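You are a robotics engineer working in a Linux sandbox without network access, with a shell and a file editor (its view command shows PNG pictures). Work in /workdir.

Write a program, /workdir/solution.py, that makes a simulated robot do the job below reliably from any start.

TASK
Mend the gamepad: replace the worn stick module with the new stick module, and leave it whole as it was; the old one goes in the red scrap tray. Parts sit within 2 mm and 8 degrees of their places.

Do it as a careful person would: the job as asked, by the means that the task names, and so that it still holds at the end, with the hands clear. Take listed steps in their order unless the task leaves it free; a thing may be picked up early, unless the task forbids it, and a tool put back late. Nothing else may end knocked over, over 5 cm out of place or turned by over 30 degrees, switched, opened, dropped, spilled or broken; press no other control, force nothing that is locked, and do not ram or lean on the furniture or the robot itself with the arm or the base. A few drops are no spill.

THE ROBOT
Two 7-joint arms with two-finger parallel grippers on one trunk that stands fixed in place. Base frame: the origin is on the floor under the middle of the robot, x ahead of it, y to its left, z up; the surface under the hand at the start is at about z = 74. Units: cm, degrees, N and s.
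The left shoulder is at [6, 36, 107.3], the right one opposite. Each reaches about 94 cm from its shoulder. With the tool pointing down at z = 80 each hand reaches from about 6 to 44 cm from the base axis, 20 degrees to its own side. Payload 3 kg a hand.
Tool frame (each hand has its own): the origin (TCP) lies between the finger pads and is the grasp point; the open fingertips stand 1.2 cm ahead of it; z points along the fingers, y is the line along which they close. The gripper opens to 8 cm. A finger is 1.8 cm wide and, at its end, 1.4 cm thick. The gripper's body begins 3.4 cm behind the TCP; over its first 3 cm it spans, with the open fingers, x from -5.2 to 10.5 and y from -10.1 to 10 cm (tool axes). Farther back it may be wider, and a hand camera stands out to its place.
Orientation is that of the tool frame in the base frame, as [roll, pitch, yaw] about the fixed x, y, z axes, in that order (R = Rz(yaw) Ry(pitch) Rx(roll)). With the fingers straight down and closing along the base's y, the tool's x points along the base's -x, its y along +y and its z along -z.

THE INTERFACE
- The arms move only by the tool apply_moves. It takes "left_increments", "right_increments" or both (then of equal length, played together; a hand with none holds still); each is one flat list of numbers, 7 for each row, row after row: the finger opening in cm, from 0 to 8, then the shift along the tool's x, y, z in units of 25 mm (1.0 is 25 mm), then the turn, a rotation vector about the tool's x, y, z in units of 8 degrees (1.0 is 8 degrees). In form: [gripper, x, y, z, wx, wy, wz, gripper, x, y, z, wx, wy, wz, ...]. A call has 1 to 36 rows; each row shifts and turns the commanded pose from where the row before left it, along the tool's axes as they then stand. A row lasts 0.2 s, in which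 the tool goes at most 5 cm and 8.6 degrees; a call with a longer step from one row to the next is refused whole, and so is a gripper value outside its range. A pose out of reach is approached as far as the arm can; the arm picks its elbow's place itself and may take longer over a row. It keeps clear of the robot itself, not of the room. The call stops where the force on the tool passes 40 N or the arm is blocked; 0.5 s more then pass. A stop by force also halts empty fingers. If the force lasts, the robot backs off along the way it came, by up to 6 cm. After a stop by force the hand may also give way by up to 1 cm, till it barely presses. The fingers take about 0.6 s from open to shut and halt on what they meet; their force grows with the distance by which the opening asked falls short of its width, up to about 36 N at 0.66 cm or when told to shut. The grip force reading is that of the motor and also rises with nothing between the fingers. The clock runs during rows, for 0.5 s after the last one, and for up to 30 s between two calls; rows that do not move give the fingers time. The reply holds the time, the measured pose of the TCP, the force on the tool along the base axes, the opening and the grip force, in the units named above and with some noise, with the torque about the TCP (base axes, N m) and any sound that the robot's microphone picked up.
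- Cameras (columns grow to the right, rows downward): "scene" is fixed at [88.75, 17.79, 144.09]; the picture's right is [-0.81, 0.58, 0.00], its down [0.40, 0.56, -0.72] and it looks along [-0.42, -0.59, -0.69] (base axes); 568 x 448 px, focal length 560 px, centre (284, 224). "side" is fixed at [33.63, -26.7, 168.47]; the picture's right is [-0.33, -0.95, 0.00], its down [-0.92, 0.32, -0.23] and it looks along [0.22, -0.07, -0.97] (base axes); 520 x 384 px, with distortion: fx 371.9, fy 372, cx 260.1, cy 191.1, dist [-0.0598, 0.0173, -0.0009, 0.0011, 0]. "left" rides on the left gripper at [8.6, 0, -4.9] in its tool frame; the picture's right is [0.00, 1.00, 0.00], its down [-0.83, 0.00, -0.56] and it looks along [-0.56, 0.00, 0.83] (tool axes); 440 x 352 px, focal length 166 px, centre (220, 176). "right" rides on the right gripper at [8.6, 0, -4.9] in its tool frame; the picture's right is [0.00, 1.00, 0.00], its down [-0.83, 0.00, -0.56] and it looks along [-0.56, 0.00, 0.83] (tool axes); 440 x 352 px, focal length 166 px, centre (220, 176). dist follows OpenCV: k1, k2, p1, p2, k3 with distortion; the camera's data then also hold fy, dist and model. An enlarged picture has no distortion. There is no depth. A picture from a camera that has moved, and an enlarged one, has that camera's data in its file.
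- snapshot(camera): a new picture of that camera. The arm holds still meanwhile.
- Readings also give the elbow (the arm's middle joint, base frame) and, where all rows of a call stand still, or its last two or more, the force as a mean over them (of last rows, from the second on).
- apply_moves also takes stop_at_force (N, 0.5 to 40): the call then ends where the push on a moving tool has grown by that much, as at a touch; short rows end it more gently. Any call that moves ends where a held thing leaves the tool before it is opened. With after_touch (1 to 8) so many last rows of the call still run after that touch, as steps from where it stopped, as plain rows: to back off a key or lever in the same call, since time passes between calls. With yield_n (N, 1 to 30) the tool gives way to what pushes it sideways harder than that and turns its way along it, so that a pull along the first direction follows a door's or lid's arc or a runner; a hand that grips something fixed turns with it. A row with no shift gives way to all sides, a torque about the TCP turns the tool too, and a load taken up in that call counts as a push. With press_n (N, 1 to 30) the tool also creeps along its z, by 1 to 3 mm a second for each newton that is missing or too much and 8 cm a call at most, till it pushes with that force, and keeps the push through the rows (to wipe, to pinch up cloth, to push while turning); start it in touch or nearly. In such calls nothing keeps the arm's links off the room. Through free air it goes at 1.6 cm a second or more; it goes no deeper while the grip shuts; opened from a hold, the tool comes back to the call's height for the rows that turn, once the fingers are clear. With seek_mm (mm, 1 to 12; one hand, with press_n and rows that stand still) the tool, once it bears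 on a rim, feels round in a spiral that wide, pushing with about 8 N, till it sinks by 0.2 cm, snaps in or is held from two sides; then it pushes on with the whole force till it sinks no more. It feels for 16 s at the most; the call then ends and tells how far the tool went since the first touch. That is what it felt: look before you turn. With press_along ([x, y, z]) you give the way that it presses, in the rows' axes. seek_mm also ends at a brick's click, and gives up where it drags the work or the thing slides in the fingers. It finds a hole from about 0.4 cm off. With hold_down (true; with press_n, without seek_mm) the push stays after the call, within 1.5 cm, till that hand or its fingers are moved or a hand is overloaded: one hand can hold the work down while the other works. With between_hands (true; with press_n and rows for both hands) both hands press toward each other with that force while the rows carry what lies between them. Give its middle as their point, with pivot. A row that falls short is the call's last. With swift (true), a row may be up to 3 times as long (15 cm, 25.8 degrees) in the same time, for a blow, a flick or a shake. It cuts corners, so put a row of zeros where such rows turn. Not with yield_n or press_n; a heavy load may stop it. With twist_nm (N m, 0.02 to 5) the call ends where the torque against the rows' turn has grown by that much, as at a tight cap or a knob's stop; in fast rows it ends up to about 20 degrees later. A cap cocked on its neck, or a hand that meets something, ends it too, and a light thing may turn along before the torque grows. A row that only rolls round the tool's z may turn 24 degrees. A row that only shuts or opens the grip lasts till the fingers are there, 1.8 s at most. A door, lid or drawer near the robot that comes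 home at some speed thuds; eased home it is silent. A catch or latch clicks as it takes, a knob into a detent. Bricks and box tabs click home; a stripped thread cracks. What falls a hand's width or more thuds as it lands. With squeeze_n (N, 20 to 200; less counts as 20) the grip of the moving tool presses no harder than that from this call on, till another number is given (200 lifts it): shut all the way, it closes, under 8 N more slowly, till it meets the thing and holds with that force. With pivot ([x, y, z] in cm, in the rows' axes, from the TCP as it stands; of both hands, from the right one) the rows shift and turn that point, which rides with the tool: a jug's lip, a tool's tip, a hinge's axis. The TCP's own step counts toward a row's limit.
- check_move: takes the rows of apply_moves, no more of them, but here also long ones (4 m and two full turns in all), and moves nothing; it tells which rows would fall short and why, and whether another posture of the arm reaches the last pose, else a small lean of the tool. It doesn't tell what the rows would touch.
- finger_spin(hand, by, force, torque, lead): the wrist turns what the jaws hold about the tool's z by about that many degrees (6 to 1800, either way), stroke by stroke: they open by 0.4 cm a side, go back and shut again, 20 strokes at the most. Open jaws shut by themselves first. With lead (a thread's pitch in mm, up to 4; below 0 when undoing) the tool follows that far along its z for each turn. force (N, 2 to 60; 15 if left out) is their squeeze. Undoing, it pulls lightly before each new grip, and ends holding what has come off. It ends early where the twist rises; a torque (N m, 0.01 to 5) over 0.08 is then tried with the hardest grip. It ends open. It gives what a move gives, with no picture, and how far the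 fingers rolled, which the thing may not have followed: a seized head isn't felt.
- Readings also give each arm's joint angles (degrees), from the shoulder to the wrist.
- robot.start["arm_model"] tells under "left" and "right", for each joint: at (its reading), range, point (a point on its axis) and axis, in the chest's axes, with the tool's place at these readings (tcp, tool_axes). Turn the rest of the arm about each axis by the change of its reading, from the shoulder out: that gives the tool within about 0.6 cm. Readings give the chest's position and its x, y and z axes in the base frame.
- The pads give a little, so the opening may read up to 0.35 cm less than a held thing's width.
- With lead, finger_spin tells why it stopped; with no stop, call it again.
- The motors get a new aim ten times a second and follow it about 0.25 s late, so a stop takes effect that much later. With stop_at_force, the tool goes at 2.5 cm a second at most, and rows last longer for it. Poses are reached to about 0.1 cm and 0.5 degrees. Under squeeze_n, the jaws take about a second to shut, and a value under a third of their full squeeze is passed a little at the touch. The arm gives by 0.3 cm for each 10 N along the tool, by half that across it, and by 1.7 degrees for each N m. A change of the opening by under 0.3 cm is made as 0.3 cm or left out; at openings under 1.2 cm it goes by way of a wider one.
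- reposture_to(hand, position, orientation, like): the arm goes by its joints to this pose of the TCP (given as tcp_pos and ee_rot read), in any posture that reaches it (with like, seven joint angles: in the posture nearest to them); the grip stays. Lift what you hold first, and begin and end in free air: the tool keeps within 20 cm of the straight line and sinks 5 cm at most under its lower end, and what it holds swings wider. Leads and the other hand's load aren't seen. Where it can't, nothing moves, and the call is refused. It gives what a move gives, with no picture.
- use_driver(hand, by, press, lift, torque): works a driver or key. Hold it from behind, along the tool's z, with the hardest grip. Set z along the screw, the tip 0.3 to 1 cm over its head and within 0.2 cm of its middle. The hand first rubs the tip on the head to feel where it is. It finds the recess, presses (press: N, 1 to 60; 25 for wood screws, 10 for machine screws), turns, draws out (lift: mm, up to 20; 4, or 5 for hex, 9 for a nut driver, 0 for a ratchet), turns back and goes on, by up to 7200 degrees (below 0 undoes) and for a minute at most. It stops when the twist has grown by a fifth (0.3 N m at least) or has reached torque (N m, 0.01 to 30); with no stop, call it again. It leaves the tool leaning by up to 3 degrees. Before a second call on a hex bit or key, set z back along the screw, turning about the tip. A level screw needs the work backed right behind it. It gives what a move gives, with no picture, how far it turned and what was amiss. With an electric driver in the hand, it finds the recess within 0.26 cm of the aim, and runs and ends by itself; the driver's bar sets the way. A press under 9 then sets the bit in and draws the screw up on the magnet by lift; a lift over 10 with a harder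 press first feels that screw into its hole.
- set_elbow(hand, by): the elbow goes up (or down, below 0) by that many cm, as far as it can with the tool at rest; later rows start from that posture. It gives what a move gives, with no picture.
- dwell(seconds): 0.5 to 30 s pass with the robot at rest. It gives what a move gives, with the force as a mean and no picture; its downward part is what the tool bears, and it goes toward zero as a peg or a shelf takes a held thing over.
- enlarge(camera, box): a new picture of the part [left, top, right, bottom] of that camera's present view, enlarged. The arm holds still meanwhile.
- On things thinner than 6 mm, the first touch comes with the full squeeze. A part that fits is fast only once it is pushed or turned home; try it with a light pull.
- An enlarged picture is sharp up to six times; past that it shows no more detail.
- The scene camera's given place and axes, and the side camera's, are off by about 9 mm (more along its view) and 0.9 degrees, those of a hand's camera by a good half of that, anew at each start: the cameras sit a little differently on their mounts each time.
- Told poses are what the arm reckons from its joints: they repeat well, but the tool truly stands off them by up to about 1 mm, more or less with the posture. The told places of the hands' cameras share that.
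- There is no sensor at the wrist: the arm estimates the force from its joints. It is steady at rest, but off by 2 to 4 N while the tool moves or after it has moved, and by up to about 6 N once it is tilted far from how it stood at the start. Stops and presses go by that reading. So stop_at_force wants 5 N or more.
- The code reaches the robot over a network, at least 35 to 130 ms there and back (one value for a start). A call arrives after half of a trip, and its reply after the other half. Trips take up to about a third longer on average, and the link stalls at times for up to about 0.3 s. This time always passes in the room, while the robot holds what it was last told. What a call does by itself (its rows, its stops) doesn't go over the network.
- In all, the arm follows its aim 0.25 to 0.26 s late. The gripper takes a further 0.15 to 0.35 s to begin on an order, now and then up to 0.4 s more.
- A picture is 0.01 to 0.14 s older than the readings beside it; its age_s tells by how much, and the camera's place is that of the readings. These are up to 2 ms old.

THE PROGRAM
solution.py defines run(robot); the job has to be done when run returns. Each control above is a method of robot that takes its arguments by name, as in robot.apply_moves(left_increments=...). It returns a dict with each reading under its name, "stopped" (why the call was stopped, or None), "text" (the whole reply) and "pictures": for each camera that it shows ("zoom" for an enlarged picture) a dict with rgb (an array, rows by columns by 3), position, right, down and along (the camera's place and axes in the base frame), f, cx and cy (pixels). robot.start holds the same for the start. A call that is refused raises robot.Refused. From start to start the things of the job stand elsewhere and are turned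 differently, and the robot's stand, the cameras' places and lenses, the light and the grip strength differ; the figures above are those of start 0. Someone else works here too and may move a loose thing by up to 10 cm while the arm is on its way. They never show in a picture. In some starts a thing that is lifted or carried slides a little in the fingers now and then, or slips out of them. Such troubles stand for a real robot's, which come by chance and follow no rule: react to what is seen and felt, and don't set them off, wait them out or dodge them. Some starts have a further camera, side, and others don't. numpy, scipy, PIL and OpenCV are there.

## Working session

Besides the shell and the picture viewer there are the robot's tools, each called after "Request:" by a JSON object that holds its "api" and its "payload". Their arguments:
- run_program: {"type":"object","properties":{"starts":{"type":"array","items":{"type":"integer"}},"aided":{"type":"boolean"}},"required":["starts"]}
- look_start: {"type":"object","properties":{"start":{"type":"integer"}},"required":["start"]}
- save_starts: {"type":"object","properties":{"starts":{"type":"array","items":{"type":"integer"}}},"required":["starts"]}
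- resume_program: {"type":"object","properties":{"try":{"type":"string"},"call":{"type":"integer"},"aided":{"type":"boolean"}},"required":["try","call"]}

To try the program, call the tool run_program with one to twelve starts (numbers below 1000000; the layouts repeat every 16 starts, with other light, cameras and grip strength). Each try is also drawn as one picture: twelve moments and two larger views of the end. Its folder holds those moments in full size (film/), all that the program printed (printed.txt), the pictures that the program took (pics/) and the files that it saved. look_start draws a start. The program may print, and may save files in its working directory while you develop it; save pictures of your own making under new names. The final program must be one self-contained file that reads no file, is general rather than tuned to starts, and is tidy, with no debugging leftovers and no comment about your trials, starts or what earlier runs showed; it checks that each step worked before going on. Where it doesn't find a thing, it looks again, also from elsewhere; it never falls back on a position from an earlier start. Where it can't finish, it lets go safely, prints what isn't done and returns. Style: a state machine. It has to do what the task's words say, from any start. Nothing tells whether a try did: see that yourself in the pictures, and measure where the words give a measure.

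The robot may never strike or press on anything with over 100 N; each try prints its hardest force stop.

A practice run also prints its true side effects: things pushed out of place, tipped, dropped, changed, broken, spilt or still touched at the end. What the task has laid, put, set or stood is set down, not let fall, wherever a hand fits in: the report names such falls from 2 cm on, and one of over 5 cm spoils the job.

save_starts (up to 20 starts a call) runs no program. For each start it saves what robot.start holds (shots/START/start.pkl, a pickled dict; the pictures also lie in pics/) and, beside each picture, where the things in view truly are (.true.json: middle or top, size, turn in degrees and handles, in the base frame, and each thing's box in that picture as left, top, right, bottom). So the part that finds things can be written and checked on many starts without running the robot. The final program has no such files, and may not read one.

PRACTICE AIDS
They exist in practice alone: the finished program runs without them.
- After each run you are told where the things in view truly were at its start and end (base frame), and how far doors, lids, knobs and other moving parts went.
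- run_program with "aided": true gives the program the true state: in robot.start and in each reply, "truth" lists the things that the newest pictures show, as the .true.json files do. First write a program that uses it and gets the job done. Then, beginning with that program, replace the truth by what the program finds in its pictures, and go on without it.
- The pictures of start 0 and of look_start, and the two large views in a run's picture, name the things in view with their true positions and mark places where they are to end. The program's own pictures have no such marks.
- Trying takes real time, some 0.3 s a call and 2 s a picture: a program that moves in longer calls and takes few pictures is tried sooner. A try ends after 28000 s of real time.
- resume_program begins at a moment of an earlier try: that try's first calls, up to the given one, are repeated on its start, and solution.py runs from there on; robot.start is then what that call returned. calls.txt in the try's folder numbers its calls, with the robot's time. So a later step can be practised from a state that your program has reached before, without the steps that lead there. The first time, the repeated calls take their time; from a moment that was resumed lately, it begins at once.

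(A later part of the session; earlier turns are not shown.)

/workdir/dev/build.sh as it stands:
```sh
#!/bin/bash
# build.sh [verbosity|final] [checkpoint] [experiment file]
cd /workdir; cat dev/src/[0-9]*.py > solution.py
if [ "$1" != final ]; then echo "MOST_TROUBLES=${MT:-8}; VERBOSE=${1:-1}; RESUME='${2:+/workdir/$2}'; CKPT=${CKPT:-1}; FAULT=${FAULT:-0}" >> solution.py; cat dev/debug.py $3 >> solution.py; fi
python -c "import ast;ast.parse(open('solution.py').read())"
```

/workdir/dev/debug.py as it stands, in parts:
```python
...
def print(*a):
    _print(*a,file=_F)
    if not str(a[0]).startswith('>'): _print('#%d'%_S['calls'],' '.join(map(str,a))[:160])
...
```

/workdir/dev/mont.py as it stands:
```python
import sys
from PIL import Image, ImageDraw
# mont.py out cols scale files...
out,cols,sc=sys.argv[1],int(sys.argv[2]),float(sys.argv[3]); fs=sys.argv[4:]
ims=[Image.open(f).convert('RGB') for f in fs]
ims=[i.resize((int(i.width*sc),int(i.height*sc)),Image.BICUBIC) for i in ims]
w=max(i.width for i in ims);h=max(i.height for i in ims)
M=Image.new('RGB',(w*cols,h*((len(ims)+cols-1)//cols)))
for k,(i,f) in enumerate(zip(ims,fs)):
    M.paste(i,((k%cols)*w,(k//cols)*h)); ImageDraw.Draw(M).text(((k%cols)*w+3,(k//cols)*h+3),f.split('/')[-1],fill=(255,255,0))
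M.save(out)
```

Request:
{"api": "run_program", "payload": {"starts": [88,89,90,91,1000,1001,1002,1003,52014,333333,777777,999990]}}

```text
start 88: the program ran to its end; ended at 724 s after 509 calls; force stops 0; side effects: none; picture: runs/075_start88/film.png
truly, at the start (base frame, cm): gamepad shell middle [60.9, -33.0, 75.9], turned -85.0 degrees; stick module middle [66.6, -18.0, 76.0], turned -88.0 degrees; faceplate middle [62.8, -32.8, 76.8], turned -85.0 degrees; thumb cap middle [61.8, -31.0, 78.1], turned -85.0 degrees; thumb cap middle [62.1, -34.8, 78.1], turned -85.0 degrees; direction disc middle [63.1, -28.0, 77.7], turned -85.0 degrees; red scrap tray top [60.0, -9.5, 74.4], turned 90.0 degrees; blue lead middle [51.2, 5.0, 74.3]; red scrap tray middle [60.0, -9.5, 75.0], turned -90.0 degrees; blue plug middle [62.4, 2.6, 74.6], turned -90.0 degrees; orange lead middle [51.2, 16.0, 74.3]; blue plug middle [62.4, 7.4, 74.6], turned -90.0 degrees; orange plug middle [62.4, 13.6, 74.5], turned -90.0 degrees; pink parts holder middle [66.6, -18.0, 74.5], turned -88.0 degrees; orange plug middle [62.4, 18.4, 74.5], turned -90.0 degrees
truly, at the end (base frame, cm): gamepad shell middle [61.2, -32.4, 75.9], turned -86.0 degrees; stick module middle [62.2, -30.5, 76.8], turned -85.0 degrees; faceplate middle [63.2, -32.3, 76.8], turned -87.0 degrees; thumb cap middle [62.2, -30.5, 78.1], turned -87.0 degrees; thumb cap middle [62.4, -34.3, 78.1], turned -86.0 degrees; direction disc middle [63.5, -27.5, 77.7], turned -87.0 degrees; worn stick module middle [60.2, -9.3, 75.8], turned -117.0 degrees; red scrap tray top [60.0, -9.5, 74.4], turned 90.0 degrees; gamepad leaflet middle [87.2, -30.0, 87.3], turned -87.0 degrees; pink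 parts holder middle [66.6, -18.0, 74.5], turned -88.0 degrees; red scrap tray middle [60.0, -9.5, 75.0], turned -90.0 degrees; green lead middle [51.2, 27.0, 74.3]; lens brush middle [52.0, 49.0, 78.4], turned -90.0 degrees; orange lead middle [51.2, 16.0, 74.3]; blue plug middle [62.4, 2.6, 74.6], turned -90.0 degrees

start 89: the program ran to its end; ended at 904 s after 649 calls; force stops 0; side effects: none; picture: runs/075_start89/film.png
truly, at the start (base frame, cm): gamepad shell middle [53.7, -44.4, 75.9], turned -80.0 degrees; stick module middle [63.0, -28.7, 76.0], turned -98.0 degrees; faceplate middle [55.6, -44.0, 76.8], turned -80.0 degrees; thumb cap middle [54.4, -42.3, 78.1], turned -80.0 degrees; thumb cap middle [55.1, -46.0, 78.1], turned -80.0 degrees; direction disc middle [55.4, -39.2, 77.7], turned -80.0 degrees; red scrap tray top [48.2, -21.3, 74.4], turned -87.0 degrees; blue plug middle [47.4, -2.6, 74.6], turned -90.0 degrees; blue plug middle [47.5, -7.4, 74.6], turned -90.0 degrees; orange plug middle [47.4, 3.6, 74.5], turned -90.0 degrees; wiring chart middle [79.4, 11.5, 92.8], turned -90.0 degrees; orange plug middle [47.4, 8.4, 74.5], turned -90.0 degrees; green plug middle [47.7, 14.6, 74.6], turned -90.0 degrees; red scrap tray middle [48.2, -21.3, 75.0], turned 93.0 degrees; blue lead middle [36.2, -5.0, 74.3]; orange lead middle [36.2, 6.0, 74.3]
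truly, at the end (base frame, cm): gamepad shell middle [53.7, -44.6, 75.9], turned -81.0 degrees; stick module middle [54.5, -42.5, 76.8], turned -81.0 degrees; faceplate middle [55.7, -44.3, 76.8], turned -81.0 degrees; thumb cap middle [54.5, -42.5, 78.1], turned -81.0 degrees; thumb cap middle [55.1, -46.3, 78.1], turned -81.0 degrees; direction disc middle [55.5, -39.4, 77.7], turned -81.0 degrees; worn stick module middle [48.3, -21.1, 75.8], turned -124.0 degrees; red scrap tray top [48.2, -21.3, 74.4], turned -87.0 degrees; gamepad leaflet middle [79.5, -37.0, 87.3], turned -91.0 degrees; pink parts holder middle [63.0, -28.7, 74.5], turned -98.0 degrees; small spray bottle middle [44.0, 39.5, 79.3], turned -90.0 degrees; red scrap tray middle [48.2, -21.3, 75.0], turned 93.0 degrees; green lead middle [36.2, 17.0, 74.3]; green plug middle [47.7, 19.4, 74.6], turned -90.0 degrees; green plug middle [47.7, 14.6, 74.6], turned -90.0 degrees; orange lead middle [36.2, 6.0, 74.3]

start 90: the program ran to its end; ended at 852 s after 578 calls; force stops 0; side effects: none; picture: runs/075_start90/film.png
truly, at the start (base frame, cm): gamepad shell middle [69.0, -42.3, 75.9], turned -21.0 degrees; stick module middle [78.5, -17.3, 76.0], turned -90.0 degrees; faceplate middle [69.7, -40.5, 76.8], turned -21.0 degrees; thumb cap middle [67.6, -40.6, 78.1], turned -21.0 degrees; thumb cap middle [71.2, -42.0, 78.1], turned -21.0 degrees; direction disc middle [65.4, -38.2, 77.7], turned -21.0 degrees; red scrap tray top [65.0, -14.5, 74.4], turned 90.0 degrees; blue lead middle [56.2, 0.0, 74.3]; blue plug middle [67.4, -2.4, 74.6], turned -90.0 degrees; blue plug middle [67.4, 2.4, 74.6], turned -90.0 degrees; orange lead middle [56.2, 11.0, 74.3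]; red scrap tray middle [65.0, -14.5, 75.0], turned -90.0 degrees; orange plug middle [67.4, 8.6, 74.5], turned -90.0 degrees; orange plug middle [67.4, 13.4, 74.5], turned -90.0 degrees; green plug middle [67.7, 19.6, 74.6], turned -90.0 degrees; green lead middle [56.2, 22.0, 74.3]
truly, at the end (base frame, cm): gamepad shell middle [69.3, -42.4, 75.9], turned -21.0 degrees; stick module middle [67.9, -40.7, 76.8], turned -20.0 degrees; faceplate middle [70.0, -40.5, 76.8], turned -21.0 degrees; thumb cap middle [67.9, -40.7, 78.1], turned -21.0 degrees; thumb cap middle [71.4, -42.0, 78.1], turned -20.0 degrees; direction disc middle [65.7, -38.2, 77.7], turned -21.0 degrees; worn stick module middle [65.1, -14.3, 75.8], turned -123.0 degrees; red scrap tray top [65.0, -14.5, 74.4], turned 90.0 degrees; pink parts holder middle [78.5, -17.3, 74.5], turned -90.0 degrees; gamepad leaflet middle [101.8, -33.1, 87.3], turned -85.0 degrees; red scrap tray middle [65.0, -14.5, 75.0], turned -90.0 degrees; green lead middle [56.2, 22.0, 74.3]

start 91: the program ran to its end; ended at 794 s after 568 calls; force stops 0; side effects: none; picture: runs/075_start91/film.png
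truly, at the start (base frame, cm): gamepad shell middle [62.6, -32.9, 75.9], turned -39.0 degrees; stick module middle [65.4, -15.4, 76.0], turned -74.0 degrees; faceplate middle [63.9, -31.4, 76.8], turned -39.0 degrees; thumb cap middle [61.9, -30.8, 78.1], turned -39.0 degrees; thumb cap middle [64.8, -33.3, 78.1], turned -39.0 degrees; direction disc middle [60.6, -27.8, 77.7], turned -39.0 degrees; red scrap tray top [53.2, -14.4, 74.4], turned 83.0 degrees; blue plug middle [57.4, 2.6, 74.6], turned -90.0 degrees; blue plug middle [57.4, 7.4, 74.6], turned -90.0 degrees; blue lead middle [46.2, 5.0, 74.3]; red scrap tray middle [53.2, -14.4, 75.0], turned -97.0 degrees; orange plug middle [57.4, 13.6, 74.5], turned -90.0 degrees; pink parts holder middle [65.4, -15.4, 74.5], turned -74.0 degrees; orange lead middle [46.2, 16.0, 74.3]; orange plug middle [57.4, 18.4, 74.5], turned -90.0 degrees; green plug middle [57.7, 24.6, 74.6], turned -90.0 degrees
truly, at the end (base frame, cm): gamepad shell middle [62.6, -33.4, 75.9], turned -40.0 degrees; stick module middle [61.9, -31.3, 76.8], turned -40.0 degrees; faceplate middle [63.9, -31.9, 76.8], turned -41.0 degrees; thumb cap middle [61.9, -31.3, 78.1], turned -40.0 degrees; thumb cap middle [64.8, -33.8, 78.1], turned -41.0 degrees; direction disc middle [60.6, -28.3, 77.7], turned -41.0 degrees; worn stick module middle [53.0, -14.6, 75.8], turned -93.0 degrees; red scrap tray top [53.2, -14.4, 74.4], turned 83.0 degrees; pink parts holder middle [65.4, -15.4, 74.5], turned -74.0 degrees; gamepad leaflet middle [90.0, -23.4, 87.3], turned -96.0 degrees; red scrap tray middle [53.2, -14.4, 75.0], turned -97.0 degrees; green lead middle [46.2, 27.0, 74.3]; lens brush middle [47.0, 49.0, 78.4], turned -90.0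 degrees; orange lead middle [46.2, 16.0, 74.3]; small spray bottle middle [54.0, 49.5, 79.3], turned -90.0 degrees; green plug middle [57.7, 29.4, 74.6], turned -90.0 degrees

start 1000: the program ran to its end; ended at 724 s after 517 calls; force stops 0; side effects: none; picture: runs/075_start1000/film.png
truly, at the start (base frame, cm): gamepad shell middle [60.9, -33.0, 75.9], turned -85.0 degrees; stick module middle [66.6, -17.9, 76.0], turned -88.0 degrees; faceplate middle [62.9, -32.8, 76.8], turned -85.0 degrees; thumb cap middle [61.8, -31.0, 78.1], turned -85.0 degrees; thumb cap middle [62.1, -34.8, 78.1], turned -85.0 degrees; direction disc middle [63.1, -28.0, 77.7], turned -85.0 degrees; red scrap tray top [60.0, -9.5, 74.4], turned 90.0 degrees; blue plug middle [62.4, 2.6, 74.6], turned -90.0 degrees; red scrap tray middle [60.0, -9.5, 75.0], turned -90.0 degrees; blue plug middle [62.4, 7.4, 74.6], turned -90.0 degrees; pink parts holder middle [66.6, -17.9, 74.5], turned -88.0 degrees; blue lead middle [51.2, 5.0, 74.3]; orange plug middle [62.4, 13.6, 74.5], turned -90.0 degrees; orange plug middle [62.4, 18.4, 74.5], turned -90.0 degrees; orange lead middle [51.2, 16.0, 74.3]; green plug middle [62.7, 24.6, 74.6], turned -90.0 degrees
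truly, at the end (base frame, cm): gamepad shell middle [60.6, -32.7, 75.9], turned -85.0 degrees; stick module middle [61.5, -30.7, 76.8], turned -85.0 degrees; faceplate middle [62.6, -32.6, 76.8], turned -85.0 degrees; thumb cap middle [61.5, -30.7, 78.1], turned -85.0 degrees; thumb cap middle [61.9, -34.5, 78.1], turned -87.0 degrees; direction disc middle [62.8, -27.7, 77.7], turned -85.0 degrees; worn stick module middle [60.1, -9.4, 75.8], turned -116.0 degrees; red scrap tray top [60.0, -9.5, 74.4], turned 90.0 degrees; pink parts holder middle [66.6, -17.9, 74.5], turned -88.0 degrees; gamepad leaflet middle [87.2, -30.0, 87.3], turned -87.0 degrees; red scrap tray middle [60.0, -9.5, 75.0], turned -90.0 degrees; green lead middle [51.2, 27.0, 74.3]; lens brush middle [52.0, 49.0, 78.4], turned -90.0 degrees; orange lead middle [51.2, 16.0, 74.3]; blue plug middle [62.4, 2.6, 74.6], turned -90.0 degrees
take_up: the right cap has been moved

start 1001: the program ran to its end; ended at 1552 s after 1077 calls; force stops 1, the hardest at 43 N; side effects: none; picture: runs/075_start1001/film.png
truly, at the start (base frame, cm): gamepad shell middle [53.7, -44.4, 75.9], turned -80.0 degrees; stick module middle [63.0, -28.7, 76.0], turned -98.0 degrees; faceplate middle [55.6, -44.0, 76.8], turned -80.0 degrees; thumb cap middle [54.4, -42.3, 78.1], turned -80.0 degrees; thumb cap middle [55.1, -46.0, 78.1], turned -80.0 degrees; direction disc middle [55.4, -39.2, 77.7], turned -80.0 degrees; red scrap tray top [48.2, -21.3, 74.4], turned -87.0 degrees; wiring chart middle [79.4, 11.5, 92.8], turned -90.0 degrees; blue plug middle [47.4, -2.6, 74.6], turned -90.0 degrees; orange plug middle [47.4, 3.6, 74.5], turned -90.0 degrees; blue plug middle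 [47.5, -7.4, 74.6], turned -90.0 degrees; orange plug middle [47.4, 8.4, 74.5], turned -90.0 degrees; green plug middle [47.7, 14.6, 74.6], turned -90.0 degrees; blue lead middle [36.2, -5.0, 74.3]; red scrap tray middle [48.2, -21.3, 75.0], turned 93.0 degrees; orange lead middle [36.2, 6.0, 74.3]
truly, at the end (base frame, cm): gamepad shell middle [48.9, -41.0, 75.9], turned -93.0 degrees; stick module middle [50.1, -39.2, 76.8], turned -92.0 degrees; stick module middle [49.9, -43.0, 76.8], turned -93.0 degrees; faceplate middle [42.6, -46.0, 76.2], turned -59.0 degrees; thumb cap middle [41.7, -40.5, 74.9], turned -94.0 degrees; thumb cap middle [59.2, -50.4, 74.9], turned -92.0 degrees; direction disc middle [62.4, -43.8, 74.4], turned 177.0 degrees; worn stick module middle [48.3, -21.2, 75.8], turned -123.0 degrees; red scrap tray top [48.2, -21.3, 74.4], turned -87.0 degrees; lens brush middle [37.0, 39.0, 78.4], turned -90.0 degrees; small spray bottle middle [44.0, 39.5, 79.3], turned -90.0 degrees; green lead middle [36.2, 17.0, 74.3]; red scrap tray middle [48.2, -21.3, 75.0], turned 93.0 degrees; pink parts holder middle [63.0, -28.7, 74.5], turned -98.0 degrees; green plug middle [47.7, 19.4, 74.6], turned -90.0 degrees; green plug middle [47.7, 14.6, 74.6], turned -90.0 degrees
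as stopped in row 2 (right hand): the arm was blocked (forearm on something outside); the commanded pose is now the measured one
rescue: the right hand was stopped in row 2 (right hand): the arm was blocked (forearm on something outside); the commanded pose is now the measured one
recover: the right hand was stopped in row 2 (right hand): the arm was blocked (forearm on something outside); the commanded pose is now the measured one
recover: the right hand was stopped in row 1 (right hand): the arm was blocked (forearm on something outside); the commanded pose is now the measured one
recover: the right hand was stopped in row 2 (right hand): the arm was blocked (forearm on something outside); the commanded pose is now the measured one
recover: the right hand was stopped in row 2 (right hand): the arm was blocked (forearm on something outside); the commanded pose is now the measured one
recover: the right hand was stopped in row 2 (right hand): the arm was blocked (forearm on something outside); the commanded pose is now the measured one
recover: the right hand was stopped in row 2 (right hand): the arm was blocked (forearm on something outside); the commanded pose is now the measured one
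recover: the right hand was stopped in row 1 (right hand): the arm was blocked (forearm on something outside); the commanded pose is now the measured one
recover: the right hand was stopped in row 2 (right hand): the arm was blocked (forearm on something outside); the commanded pose is now the measured one
recover: the right hand was stopped in row 2 (right hand): the arm was blocked (forearm on something outside); the commanded pose is now the measured one
rescue: the right hand was stopped in row 2 (right hand): the arm was blocked (forearm on something outside); the commanded pose is now the measured one
rescue: the right hand was stopped in row 2 (right hand): the arm was blocked (forearm on something outside); the commanded pose is now the measured one
recover: the right hand was stopped in row 2 (right hand): the arm was blocked (forearm on something outside); the commanded pose is now the measured one
rescue: the right hand was stopped in row 2 (right hand): the arm was blocked (forearm on something outside); the commanded pose is now the measured one
not done: the right cap is not on the pad
not done: the left cap is not on the pad
not done: the direction disc is not on the pad
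not done: the faceplate is not on the pad
not done: the gamepad is not back in its place

start 1002: the program ran to its end; ended at 793 s after 580 calls; force stops 0; side effects: none; picture: runs/075_start1002/film.png
truly, at the start (base frame, cm): gamepad shell middle [69.0, -42.3, 75.9], turned -21.0 degrees; stick module middle [78.5, -17.3, 76.0], turned -90.0 degrees; faceplate middle [69.7, -40.5, 76.8], turned -21.0 degrees; thumb cap middle [67.6, -40.6, 78.1], turned -21.0 degrees; thumb cap middle [71.2, -42.0, 78.1], turned -21.0 degrees; direction disc middle [65.4, -38.2, 77.7], turned -21.0 degrees; red scrap tray top [65.0, -14.5, 74.4], turned 90.0 degrees; blue lead middle [56.2, 0.0, 74.3]; red scrap tray middle [65.0, -14.5, 75.0], turned -90.0 degrees; blue plug middle [67.4, -2.4, 74.6], turned -90.0 degrees; orange lead middle [56.2, 11.0, 74.3]; blue plug middle [67.4, 2.4, 74.6], turned -90.0 degrees; orange plug middle [67.4, 8.6, 74.5], turned -90.0 degrees; orange plug middle [67.4, 13.4, 74.5], turned -90.0 degrees; pink parts holder middle [78.5, -17.3, 74.5], turned -90.0 degrees
truly, at the end (base frame, cm): gamepad shell middle [69.1, -42.5, 75.9], turned -21.0 degrees; stick module middle [67.7, -40.8, 76.8], turned -20.0 degrees; faceplate middle [69.8, -40.6, 76.8], turned -21.0 degrees; thumb cap middle [67.7, -40.8, 78.1], turned -21.0 degrees; thumb cap middle [71.3, -42.1, 78.1], turned -21.0 degrees; direction disc middle [65.6, -38.3, 77.7], turned -22.0 degrees; worn stick module middle [65.1, -14.3, 75.8], turned -123.0 degrees; red scrap tray top [65.0, -14.5, 74.4], turned 90.0 degrees; pink parts holder middle [78.5, -17.3, 74.5], turned -90.0 degrees; gamepad leaflet middle [101.8, -33.1, 87.3],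 turned -85.0 degrees; red scrap tray middle [65.0, -14.5, 75.0], turned -90.0 degrees; lens brush middle [57.0, 44.0, 78.4], turned -90.0 degrees; green lead middle [56.2, 22.0, 74.3]

start 1003: the program ran to its end; ended at 878 s after 617 calls; force stops 0; side effects: none; picture: runs/075_start1003/film.png
truly, at the start (base frame, cm): gamepad shell middle [62.6, -32.9, 75.9], turned -39.0 degrees; stick module middle [65.4, -15.4, 76.0], turned -74.0 degrees; faceplate middle [63.9, -31.4, 76.8], turned -39.0 degrees; thumb cap middle [61.9, -30.8, 78.1], turned -39.0 degrees; thumb cap middle [64.8, -33.3, 78.1], turned -39.0 degrees; direction disc middle [60.6, -27.8, 77.7], turned -39.0 degrees; red scrap tray top [53.2, -14.4, 74.4], turned 83.0 degrees; blue lead middle [46.2, 5.0, 74.3]; red scrap tray middle [53.2, -14.4, 75.0], turned -97.0 degrees; blue plug middle [57.4, 2.6, 74.6], turned -90.0 degrees; blue plug middle [57.4, 7.4, 74.6], turned -90.0 degrees; orange lead middle [46.2, 16.0, 74.3]; orange plug middle [57.4, 13.6, 74.5], turned -90.0 degrees; pink parts holder middle [65.4, -15.4, 74.5], turned -74.0 degrees; orange plug middle [57.4, 18.4, 74.5], turned -90.0 degrees; green lead middle [46.2, 27.0, 74.3]
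truly, at the end (base frame, cm): gamepad shell middle [62.2, -32.9, 75.9], turned -40.0 degrees; stick module middle [61.5, -30.8, 76.8], turned -40.0 degrees; faceplate middle [63.5, -31.3, 76.8], turned -40.0 degrees; thumb cap middle [61.5, -30.8, 78.1], turned -39.0 degrees; thumb cap middle [64.4, -33.3, 78.1], turned -40.0 degrees; direction disc middle [60.2, -27.8, 77.7], turned -41.0 degrees; worn stick module middle [53.1, -14.4, 75.8], turned -93.0 degrees; red scrap tray top [53.2, -14.3, 74.4], turned 83.0 degrees; pink parts holder middle [65.4, -15.4, 74.5], turned -74.0 degrees; red scrap tray middle [53.2, -14.3, 75.0], turned -97.0 degrees; gamepad leaflet middle [90.0, -23.4, 87.3], turned -96.0 degrees; green lead middle [46.2, 27.0, 74.3]; orange lead middle [46.2, 16.0, 74.3]; small spray bottle middle [54.0, 49.5, 79.3], turned -90.0 degrees; green plug middle [57.7, 29.4, 74.6], turned -90.0 degrees; green plug middle [57.7, 24.6, 74.6], turned -90.0 degrees
return_pad: the gamepad has slipped

start 52014: the program ran to its end; ended at 940 s after 635 calls; force stops 0; side effects: none; picture: runs/075_start52014/film.png
truly, at the start (base frame, cm): gamepad shell middle [72.4, -28.4, 75.9], turned -89.0 degrees; stick module middle [63.0, -12.0, 76.0], turned -93.0 degrees; faceplate middle [74.4, -28.4, 76.8], turned -89.0 degrees; thumb cap middle [73.4, -26.5, 78.1], turned -89.0 degrees; thumb cap middle [73.5, -30.3, 78.1], turned -89.0 degrees; direction disc middle [74.9, -23.6, 77.7], turned -89.0 degrees; red scrap tray top [56.4, -23.2, 74.4], turned 159.0 degrees; blue plug middle [57.4, 2.4, 74.6], turned -90.0 degrees; orange plug middle [57.4, 8.6, 74.5], turned -90.0 degrees; blue lead middle [46.2, 0.0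, 74.3]; blue plug middle [57.4, -2.4, 74.6], turned -90.0 degrees; orange lead middle [46.2, 11.0, 74.3]; orange plug middle [57.4, 13.4, 74.5], turned -90.0 degrees; green plug middle [57.7, 19.6, 74.6], turned -90.0 degrees; green lead middle [46.2, 22.0, 74.3]; pink parts holder middle [63.0, -12.0, 74.5], turned -93.0 degrees
truly, at the end (base frame, cm): gamepad shell middle [72.8, -28.8, 75.9], turned -88.0 degrees; stick module middle [73.8, -26.9, 76.8], turned -88.0 degrees; faceplate middle [74.8, -28.7, 76.8], turned -88.0 degrees; thumb cap middle [73.8, -26.9, 78.1], turned -88.0 degrees; thumb cap middle [74.0, -30.7, 78.1], turned -88.0 degrees; direction disc middle [75.2, -23.9, 77.7], turned -88.0 degrees; worn stick module middle [56.2, -23.3, 75.8], turned -90.0 degrees; red scrap tray top [56.4, -23.2, 74.4], turned 159.0 degrees; gamepad leaflet middle [92.3, -31.8, 87.3], turned -88.0 degrees; red scrap tray middle [56.4, -23.2, 75.0], turned -21.0 degrees; pink parts holder middle [63.0, -12.0, 74.5], turned -93.0 degrees; green lead middle [46.2, 22.0, 74.3]; small spray bottle middle [54.0, 44.5, 79.3], turned -90.0 degrees; blue plug middle [57.4, -2.4, 74.6], turned -90.0 degrees; orange lead middle [46.2, 11.0, 74.3]; green plug middle [57.7, 24.4, 74.6], turned -90.0 degrees
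take_up: the faceplate has been moved

start 333333: the program ran to its end; ended at 847 s after 593 calls; force stops 0; side effects: none; picture: runs/075_start333333/film.png
truly, at the start (base frame, cm): gamepad shell middle [68.8, -41.4, 75.9], turned -117.0 degrees; stick module middle [77.6, -25.8, 76.0], turned -71.0 degrees; faceplate middle [70.5, -42.3, 76.8], turned -117.0 degrees; thumb cap middle [70.6, -40.2, 78.1], turned -117.0 degrees; thumb cap middle [68.9, -43.6, 78.1], turned -117.0 degrees; direction disc middle [73.3, -38.3, 77.7], turned -117.0 degrees; red scrap tray top [56.0, -24.2, 74.4], turned 54.0 degrees; blue lead middle [51.2, 0.0, 74.3]; orange lead middle [51.2, 11.0, 74.3]; blue plug middle [62.4, -2.4, 74.6], turned -90.0 degrees; blue plug middle [62.4, 2.4, 74.6], turned -90.0 degrees; orange plug middle [62.4, 8.6, 74.5], turned -90.0 degrees; orange plug middle [62.4, 13.4, 74.5], turned -90.0 degrees; green lead middle [51.2, 22.0, 74.3]; red scrap tray middle [56.0, -24.2, 75.0], turned -126.0 degrees; green plug middle [62.7, 19.6, 74.6], turned -90.0 degrees
truly, at the end (base frame, cm): gamepad shell middle [68.9, -41.5, 75.9], turned -117.0 degrees; stick module middle [70.7, -40.3, 76.8], turned -118.0 degrees; faceplate middle [70.7, -42.4, 76.8], turned -117.0 degrees; thumb cap middle [70.7, -40.3, 78.1], turned -117.0 degrees; thumb cap middle [69.0, -43.7, 78.1], turned -117.0 degrees; direction disc middle [73.4, -38.5, 77.7], turned -117.0 degrees; worn stick module middle [56.0, -24.2, 75.8], turned -93.0 degrees; red scrap tray top [56.0, -24.2, 74.4], turned 54.0 degrees; gamepad leaflet middle [95.2, -33.9, 87.3], turned -98.0 degrees; pink parts holder middle [77.6, -25.8, 74.5], turned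 -71.0 degrees; red scrap tray middle [56.0, -24.2, 75.0], turned -126.0 degrees; lens brush middle [52.0, 44.0, 78.4], turned -90.0 degrees; green lead middle [51.2, 22.0, 74.3]; small spray bottle middle [59.0, 44.5, 79.3], turned -90.0 degrees; orange lead middle [51.2, 11.0, 74.3]

start 777777: the program ran to its end; ended at 806 s after 548 calls; force stops 0; side effects: none; picture: runs/075_start777777/film.png
truly, at the start (base frame, cm): gamepad shell middle [57.9, -29.5, 75.9], turned -93.0 degrees; stick module middle [74.2, -14.2, 76.0], turned -85.0 degrees; faceplate middle [59.9, -29.6, 76.8], turned -93.0 degrees; thumb cap middle [59.1, -27.7, 78.1], turned -93.0 degrees; thumb cap middle [58.9, -31.4, 78.1], turned -93.0 degrees; direction disc middle [60.8, -24.8, 77.7], turned -93.0 degrees; red scrap tray top [55.0, -9.5, 74.4], turned 90.0 degrees; blue lead middle [46.2, 5.0, 74.3]; orange lead middle [46.2, 16.0, 74.3]; blue plug middle [57.4, 2.6, 74.6], turned -90.0 degrees; blue plug middle [57.4, 7.4, 74.6], turned -90.0 degrees; red scrap tray middle [55.0, -9.5, 75.0], turned -90.0 degrees; orange plug middle [57.4, 13.6, 74.5], turned -90.0 degrees; orange plug middle [57.4, 18.4, 74.5], turned -90.0 degrees; green lead middle [46.2, 27.0, 74.3]; green plug middle [57.7, 24.6, 74.6], turned -90.0 degrees
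truly, at the end (base frame, cm): gamepad shell middle [57.7, -29.4, 75.9], turned -94.0 degrees; stick module middle [58.9, -27.6, 76.8], turned -94.0 degrees; faceplate middle [59.7, -29.6, 76.8], turned -94.0 degrees; thumb cap middle [58.9, -27.6, 78.1], turned -94.0 degrees; thumb cap middle [58.6, -31.4, 78.1], turned -94.0 degrees; direction disc middle [60.6, -24.8, 77.7], turned -94.0 degrees; worn stick module middle [55.2, -9.4, 75.8], turned -124.0 degrees; red scrap tray top [55.0, -9.5, 74.4], turned 90.0 degrees; red scrap tray middle [55.0, -9.5, 75.0], turned -90.0 degrees; pink parts holder middle [74.2, -14.2, 74.5], turned -86.0 degrees; gamepad leaflet middle [90.8, -28.9, 87.3], turned -98.0 degrees; green lead middle [46.2, 27.0, 74.3]; lens brush middle [47.0, 49.0, 78.4], turned -90.0 degrees; orange lead middle [46.2, 16.0, 74.3]; blue plug middle [57.4, 2.6, 74.6], turned -90.0 degrees; small spray bottle middle [54.0, 49.5, 79.3], turned -90.0 degrees

start 999990: the program ran to its end; ended at 746 s after 536 calls; force stops 0; side effects: none; picture: runs/075_start999990/film.png
truly, at the start (base frame, cm): gamepad shell middle [50.8, -35.6, 75.9], turned -84.0 degrees; stick module middle [47.8, -9.2, 76.0], turned -75.0 degrees; faceplate middle [52.8, -35.4, 76.8], turned -84.0 degrees; thumb cap middle [51.7, -33.6, 78.1], turned -84.0 degrees; thumb cap middle [52.1, -37.3, 78.1], turned -84.0 degrees; direction disc middle [52.9, -30.5, 77.7], turned -84.0 degrees; red scrap tray top [53.4, -19.7, 74.4], turned -55.0 degrees; pink parts holder middle [47.8, -9.2, 74.5], turned -75.0 degrees; blue plug middle [47.4, 2.6, 74.6], turned -90.0 degrees; blue lead middle [36.2, 5.0, 74.3]; blue plug middle [47.4,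 7.4, 74.6], turned -90.0 degrees; orange plug middle [47.4, 13.6, 74.5], turned -90.0 degrees; red scrap tray middle [53.4, -19.7, 75.0], turned 125.0 degrees; orange lead middle [36.2, 16.0, 74.3]; orange plug middle [47.4, 18.4, 74.5], turned -90.0 degrees; green plug middle [47.7, 24.6, 74.6], turned -90.0 degrees
truly, at the end (base frame, cm): gamepad shell middle [50.8, -35.2, 75.9], turned -85.0 degrees; stick module middle [51.8, -33.2, 76.8], turned -84.0 degrees; faceplate middle [52.8, -35.0, 76.8], turned -85.0 degrees; thumb cap middle [51.8, -33.2, 78.1], turned -85.0 degrees; thumb cap middle [52.1, -37.0, 78.1], turned -85.0 degrees; direction disc middle [53.0, -30.2, 77.7], turned -85.0 degrees; worn stick module middle [53.4, -19.4, 75.8], turned -85.0 degrees; red scrap tray top [53.4, -19.7, 74.4], turned -55.0 degrees; red scrap tray middle [53.4, -19.7, 75.0], turned 125.0 degrees; gamepad leaflet middle [80.4, -24.6, 87.3], turned -83.0 degrees; green lead middle [36.2, 27.0, 74.3]; pink parts holder middle [47.8, -9.2, 74.5], turned -75.0 degrees; orange lead middle [36.2, 16.0, 74.3]; green plug middle [47.7, 29.4, 74.6], turned -90.0 degrees; green plug middle [47.7, 24.6, 74.6], turned -90.0 degrees; small spray bottle middle [44.0, 49.5, 79.3], turned -90.0 degrees
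```

```bash
cd /workdir; cut -c1-150 runs/075_start1001/printed.txt | uniq -c; dev/build.sh 2
```

```text
      1 fit: the faceplate did not find its seat
      1 park: the faceplate has slipped
      2 rescue: the right hand was stopped in row 2 (right hand): the arm was blocked (forearm on something outside); the commanded pose is now the measured o
      1 recover: the right hand was stopped in row 2 (right hand): the arm was blocked; the commanded pose is now the measured one
      4 rescue: the right hand was stopped in row 2 (right hand): the arm was blocked (forearm on something outside); the commanded pose is now the measured o
      1 recover: the right hand was stopped in row 2 (right hand): the arm was blocked; the commanded pose is now the measured one
      1 rescue: the right hand was stopped in row 2 (right hand): the arm was blocked (forearm on something outside); the commanded pose is now the measured o
      1 recover: the right hand was stopped in row 2 (right hand): the arm was blocked (forearm on something outside); the commanded pose is now the measured 
      1 rescue: the right hand was stopped in row 2 (right hand): the arm was blocked (forearm on something outside); the commanded pose is now the measured o
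      1 recover: the right hand was stopped in row 2 (right hand): the arm was blocked (forearm on something outside); the commanded pose is now the measured 
      1 recover: the right hand was stopped in row 1 (right hand): the arm was blocked (forearm on something outside); the commanded pose is now the measured 
      4 recover: the right hand was stopped in row 2 (right hand): the arm was blocked (forearm on something outside); the commanded pose is now the measured 
      1 recover: the right hand was stopped in row 1 (right hand): the arm was blocked (forearm on something outside); the commanded pose is now the measured 
      2 recover: the right hand was stopped in row 2 (right hand): the arm was blocked (forearm on something outside); the commanded pose is now the measured 
      2 rescue: the right hand was stopped in row 2 (right hand): the arm was blocked (forearm on something outside); the commanded pose is now the measured o
      1 recover: the right hand was stopped in row 2 (right hand): the arm was blocked (forearm on something outside); the commanded pose is now the measured 
      1 rescue: the right hand was stopped in row 2 (right hand): the arm was blocked (forearm on something outside); the commanded pose is now the measured o
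      1 not done: the right cap is not on the pad
      1 not done: the left cap is not on the pad
      1 not done: the direction disc is not on the pad
      1 not done: the faceplate is not on the pad
      1 not done: the gamepad is not back in its place
```

View /workdir/runs/075_start1001/film.png

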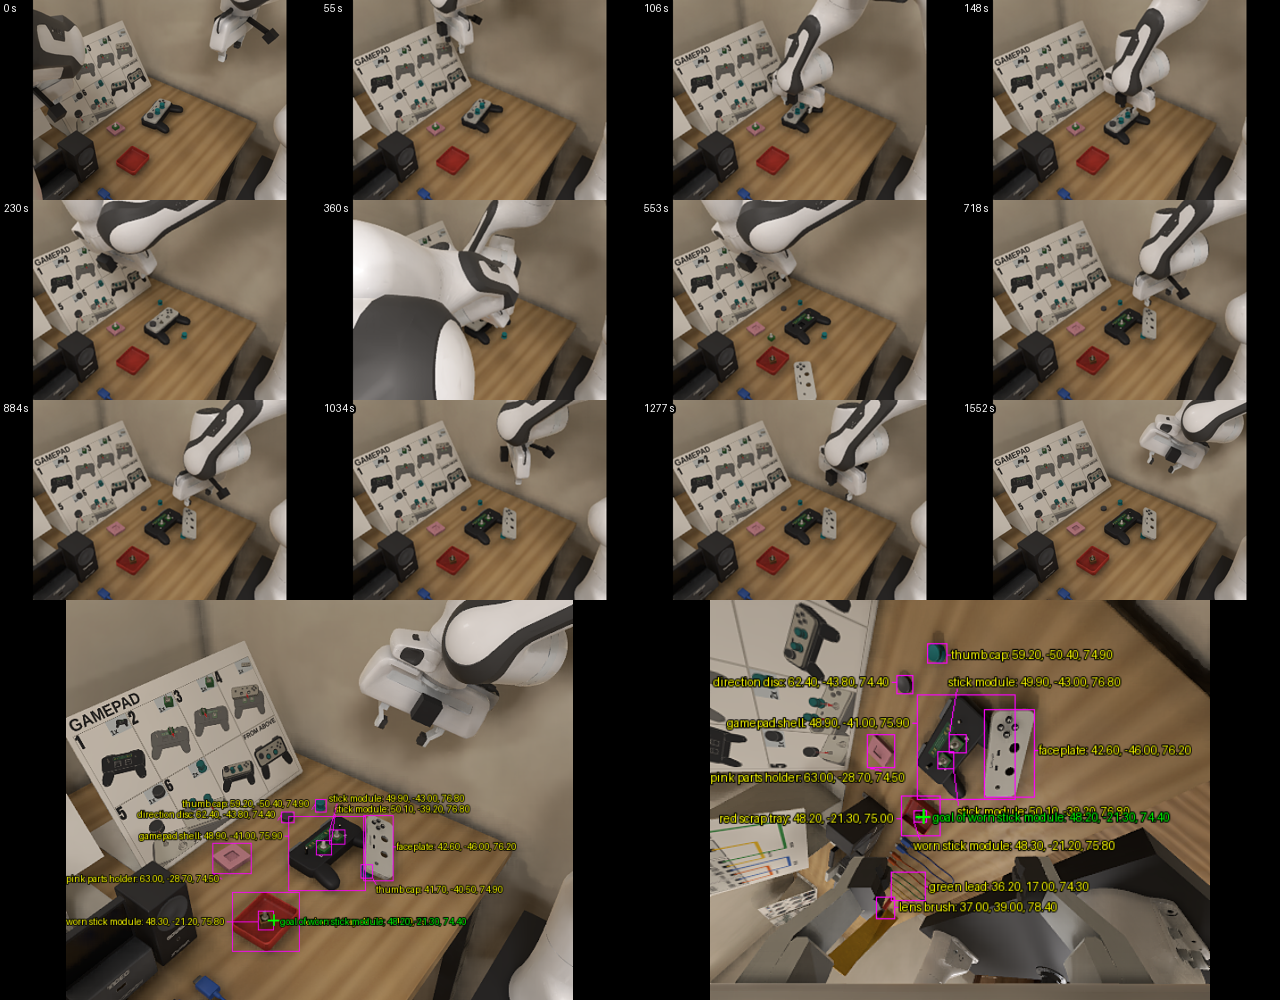

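Request:
{"api": "run_program", "payload": {"starts": [1001], "aided": true}}

```text
start 1001: the program ran to its end; ended at 978 s after 714 calls; force stops 0; side effects: none; picture: runs/076_start1001/film.png
truly, at the start (base frame, cm): gamepad shell middle [53.7, -44.4, 75.9], turned -80.0 degrees; stick module middle [63.0, -28.7, 76.0], turned -98.0 degrees; faceplate middle [55.6, -44.0, 76.8], turned -80.0 degrees; thumb cap middle [54.4, -42.3, 78.1], turned -80.0 degrees; thumb cap middle [55.1, -46.0, 78.1], turned -80.0 degrees; direction disc middle [55.4, -39.2, 77.7], turned -80.0 degrees; red scrap tray top [48.2, -21.3, 74.4], turned -87.0 degrees; wiring chart middle [79.4, 11.5, 92.8], turned -90.0 degrees; blue plug middle [47.4, -2.6, 74.6], turned -90.0 degrees; orange plug middle [47.4, 3.6, 74.5], turned -90.0 degrees; blue plug middle [47.5, -7.4, 74.6], turned -90.0 degrees; orange plug middle [47.4, 8.4, 74.5], turned -90.0 degrees; green plug middle [47.7, 14.6, 74.6], turned -90.0 degrees; blue lead middle [36.2, -5.0, 74.3]; red scrap tray middle [48.2, -21.3, 75.0], turned 93.0 degrees; orange lead middle [36.2, 6.0, 74.3]
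truly, at the end (base frame, cm): gamepad shell middle [54.0, -44.5, 75.9], turned -81.0 degrees; stick module middle [54.8, -42.4, 76.8], turned -80.0 degrees; faceplate middle [56.0, -44.2, 76.8], turned -81.0 degrees; thumb cap middle [54.8, -42.4, 78.1], turned -95.0 degrees; thumb cap middle [55.4, -46.2, 78.1], turned -81.0 degrees; direction disc middle [55.8, -39.3, 77.7], turned -82.0 degrees; worn stick module middle [48.3, -21.2, 75.8], turned -123.0 degrees; red scrap tray top [48.2, -21.3, 74.4], turned -87.0 degrees; gamepad leaflet middle [79.5, -37.0, 87.3], turned -91.0 degrees; pink parts holder middle [63.0, -28.7, 74.5], turned -98.0 degrees; lens brush middle [37.0, 39.0, 78.4], turned -90.0 degrees; small spray bottle middle [44.0, 39.5, 79.3], turned -90.0 degrees; red scrap tray middle [48.2, -21.3, 75.0], turned 93.0 degrees; green lead middle [36.2, 17.0, 74.3]; green plug middle [47.7, 19.4, 74.6], turned -90.0 degrees; green plug middle [47.7, 14.6, 74.6], turned -90.0 degrees
#438 take_up: the faceplate has slipped
#438 LOST faceplate (35.85 -21.58 75.22 y-47.8 t0.0) pad (51.46 -40.93 74.03 y-93.0 t0.0)
end; elbow gap 23; cpu 46
```

```bash
cd /workdir; awk '$2>585 && $2<735' runs/075_start1001/calls.txt | awk '{printf "%s:%s:%s ",$1,$2,substr($4,1,5)}'; echo; grep '^>' runs/076_start1001/log.txt | sed -n '18,40p' | cut -c1-50 | paste - - -; ls runs/075_start1001/pics | grep png | awk -F_ '$1>420 && $1<520' | tr '\n' ' '
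```

```text
420:586.7:apply 421:597.4:apply 422:600.0:apply 423:603.2:apply 424:604.6:apply 425:605.3:apply 426:606.4:dwell 427:606.5:enlar 428:609.1:apply 429:610.2:apply 430:611.6:apply 431:612.8:apply 432:613.8:dwell 433:613.9:snaps 434:617.4:apply 435:618.8:apply 436:620.1:apply 437:621.1:repos 438:622.5:apply 439:623.6:apply 440:624.6:repos 441:625.7:dwell 442:625.7:enlar 443:626.6:apply 444:627.5:apply 445:628.5:apply 446:629.4:apply 447:630.4:apply 448:631.3:apply 449:633.5:apply 450:635.9:apply 451:637.4:apply 452:638.4:apply 453:640.9:apply 454:642.0:dwell 455:642.0:enlar 456:643.5:apply 457:644.5:dwell 458:644.6:enlar 459:645.4:apply 460:646.4:apply 461:647.3:apply 462:648.2:apply 463:649.2:apply 464:650.2:apply 465:654.1:apply 466:671.3:apply 467:673.3:dwell 468:675.9:apply 469:676.6:apply 470:677.7:dwell 471:677.7:enlar 472:679.9:apply 473:682.0:dwell 474:684.5:apply 475:685.6:repos 476:687.8:apply 477:689.0:apply 478:690.1:repos 479:691.8:apply 480:693.6:apply 481:695.3:apply 482:696.4:repos 483:697.4:dwell 484:697.6:enlar 485:699.4:apply 486:701.2:apply 487:702.2:repos 488:703.2:dwell 489:703.3:enlar 490:705.1:apply 491:706.0:repos 492:707.7:apply 493:708.8:dwell 494:708.8:enlar 495:711.3:apply 496:713.4:apply 497:715.7:apply 498:716.7:repos 499:717.9:apply 500:719.0:repos 501:720.1:dwell 502:720.2:enlar 503:722.1:apply 504:723.1:repos 505:724.8:apply 506:725.9:dwell 507:726.0:enlar 508:727.7:apply 509:728.7:repos 510:730.4:apply 511:731.5:dwell 512:731.5:enlar 
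> choose faceplate #254 t371 elb 23	> tell_worn  #266 t385 elb 23	> choose  #273 t394 elb 23
> take_off worn module #278 t399 elb 23	> scrap worn module #308 t450 elb 23	> choose worn module #332 t481 elb 23
> take_up new module #340 t490 elb 23	> park new module #359 t515 elb 23	> choose new module #368 t526 elb 23
> take_up new module #378 t539 elb 23	> fit new module #394 t561 elb 23	> choose new module #413 t594 elb 23
> take_up faceplate #420 t603 elb 23	> recover faceplate #438 t626 elb 23	> choose faceplate #442 t633 elb 23
> seek faceplate #442 t633 elb 23	> choose faceplate #484 t685 elb 23	> take_up faceplate #495 t699 elb 23
> fit faceplate #514 t724 elb 23	> choose faceplate #534 t750 elb 23	> take_up direction disc #543 t762 elb 23
> fit direction disc #561 t787 elb 23	> choose direction disc #582 t811 elb 23	
428_zoom.png 438_right.png 444_zoom.png 458_zoom.png 459_zoom.png 474_zoom.png 481_right.png 490_zoom.png 503_zoom.png 506_zoom.png 
```

```bash
cd /workdir; P=runs/075_start1001/pics; python dev/mont.py /tmp/o.png 3 1.0 $P/444_zoom.png $P/458_zoom.png $P/459_zoom.png $P/474_zoom.png $P/481_right.png $P/490_zoom.png
```

```text
(no output)
```

View /tmp/o.png

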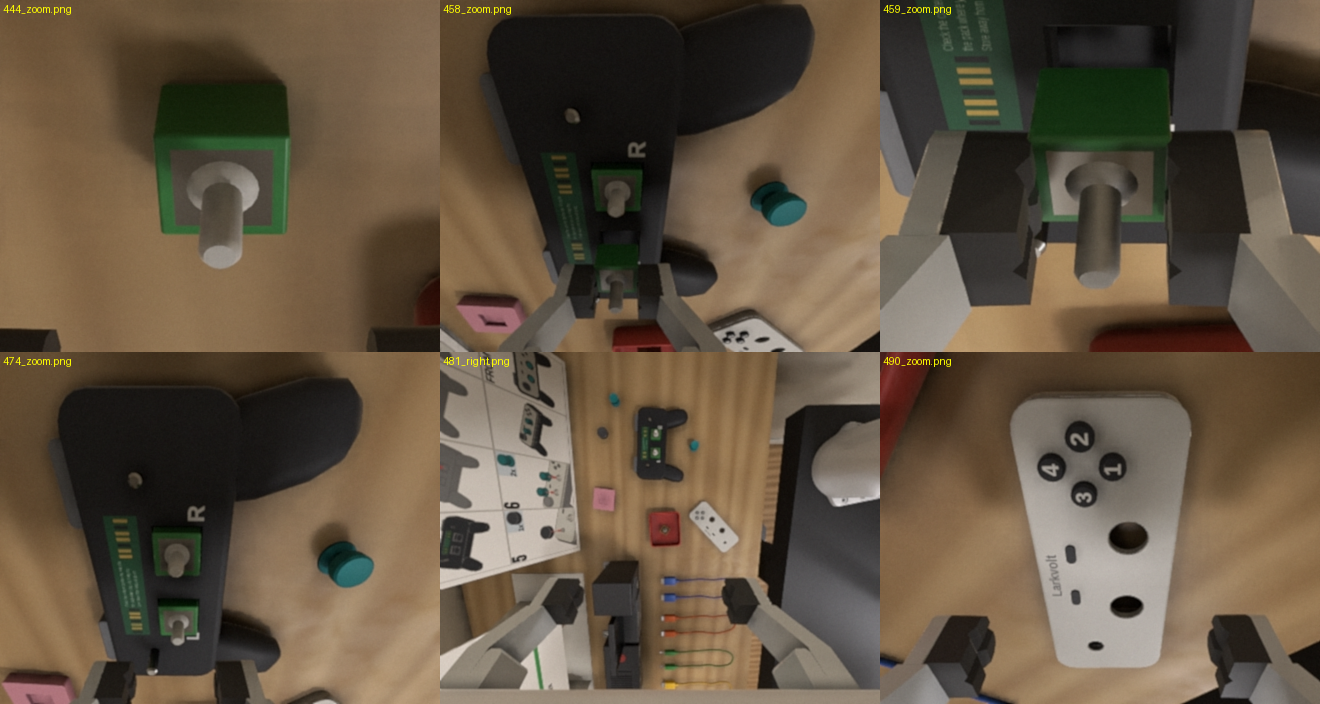

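```bash
cd /workdir; P=runs/075_start1001/pics; F=$(ls $P | grep png | awk -F_ '$1>500 && $1<575' | head -6 | sed "s#^#$P/#"); python dev/mont.py /tmp/o.png 3 1.0 $F
```

```text
(no output)
```

View /tmp/o.png

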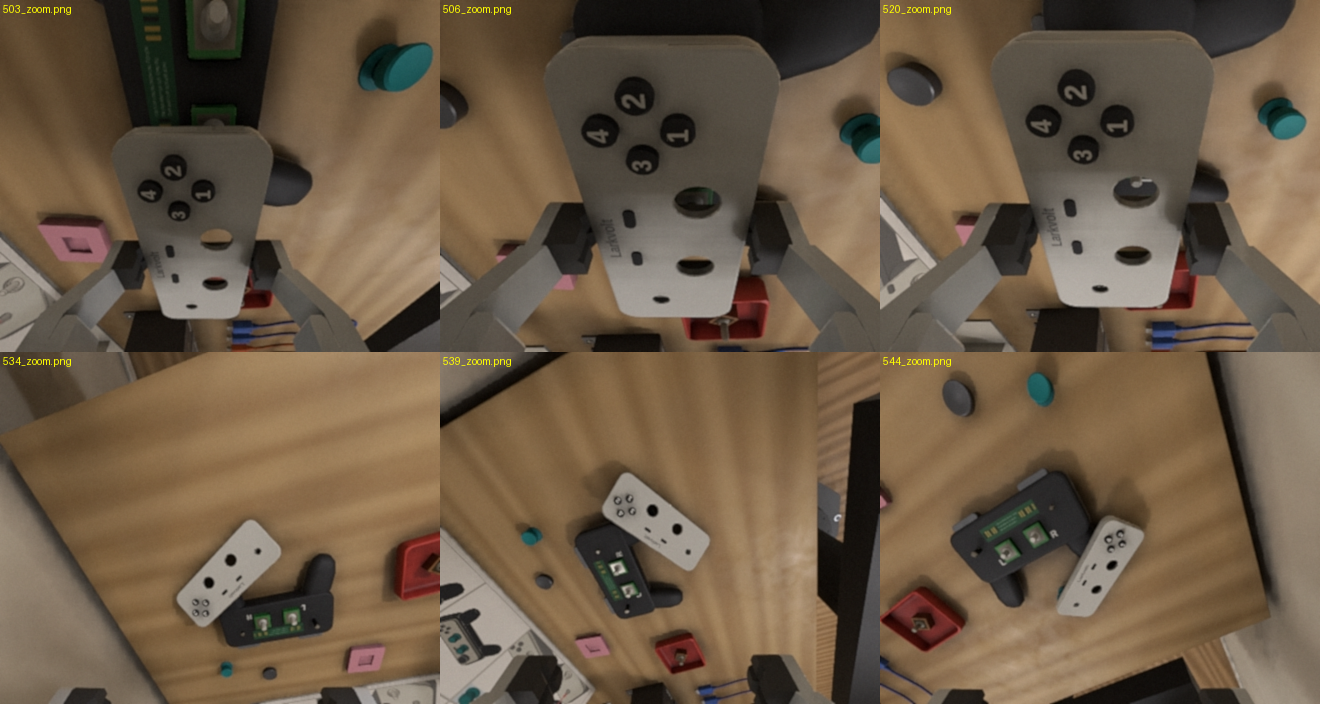

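```bash
cd /workdir; cat > solution.py <<'E'
def run(robot):
    s=robot.start
    print(s['text'][:700])
    r=robot.snapshot(camera='right')
    for t in r.get('truth',[]):
        if any(n in t['name'] for n in ('shell','faceplate','module')): print(t['name'],t.get('centre'),t.get('yaw'),t.get('tilt'))
E
```

```text
(no output)
```

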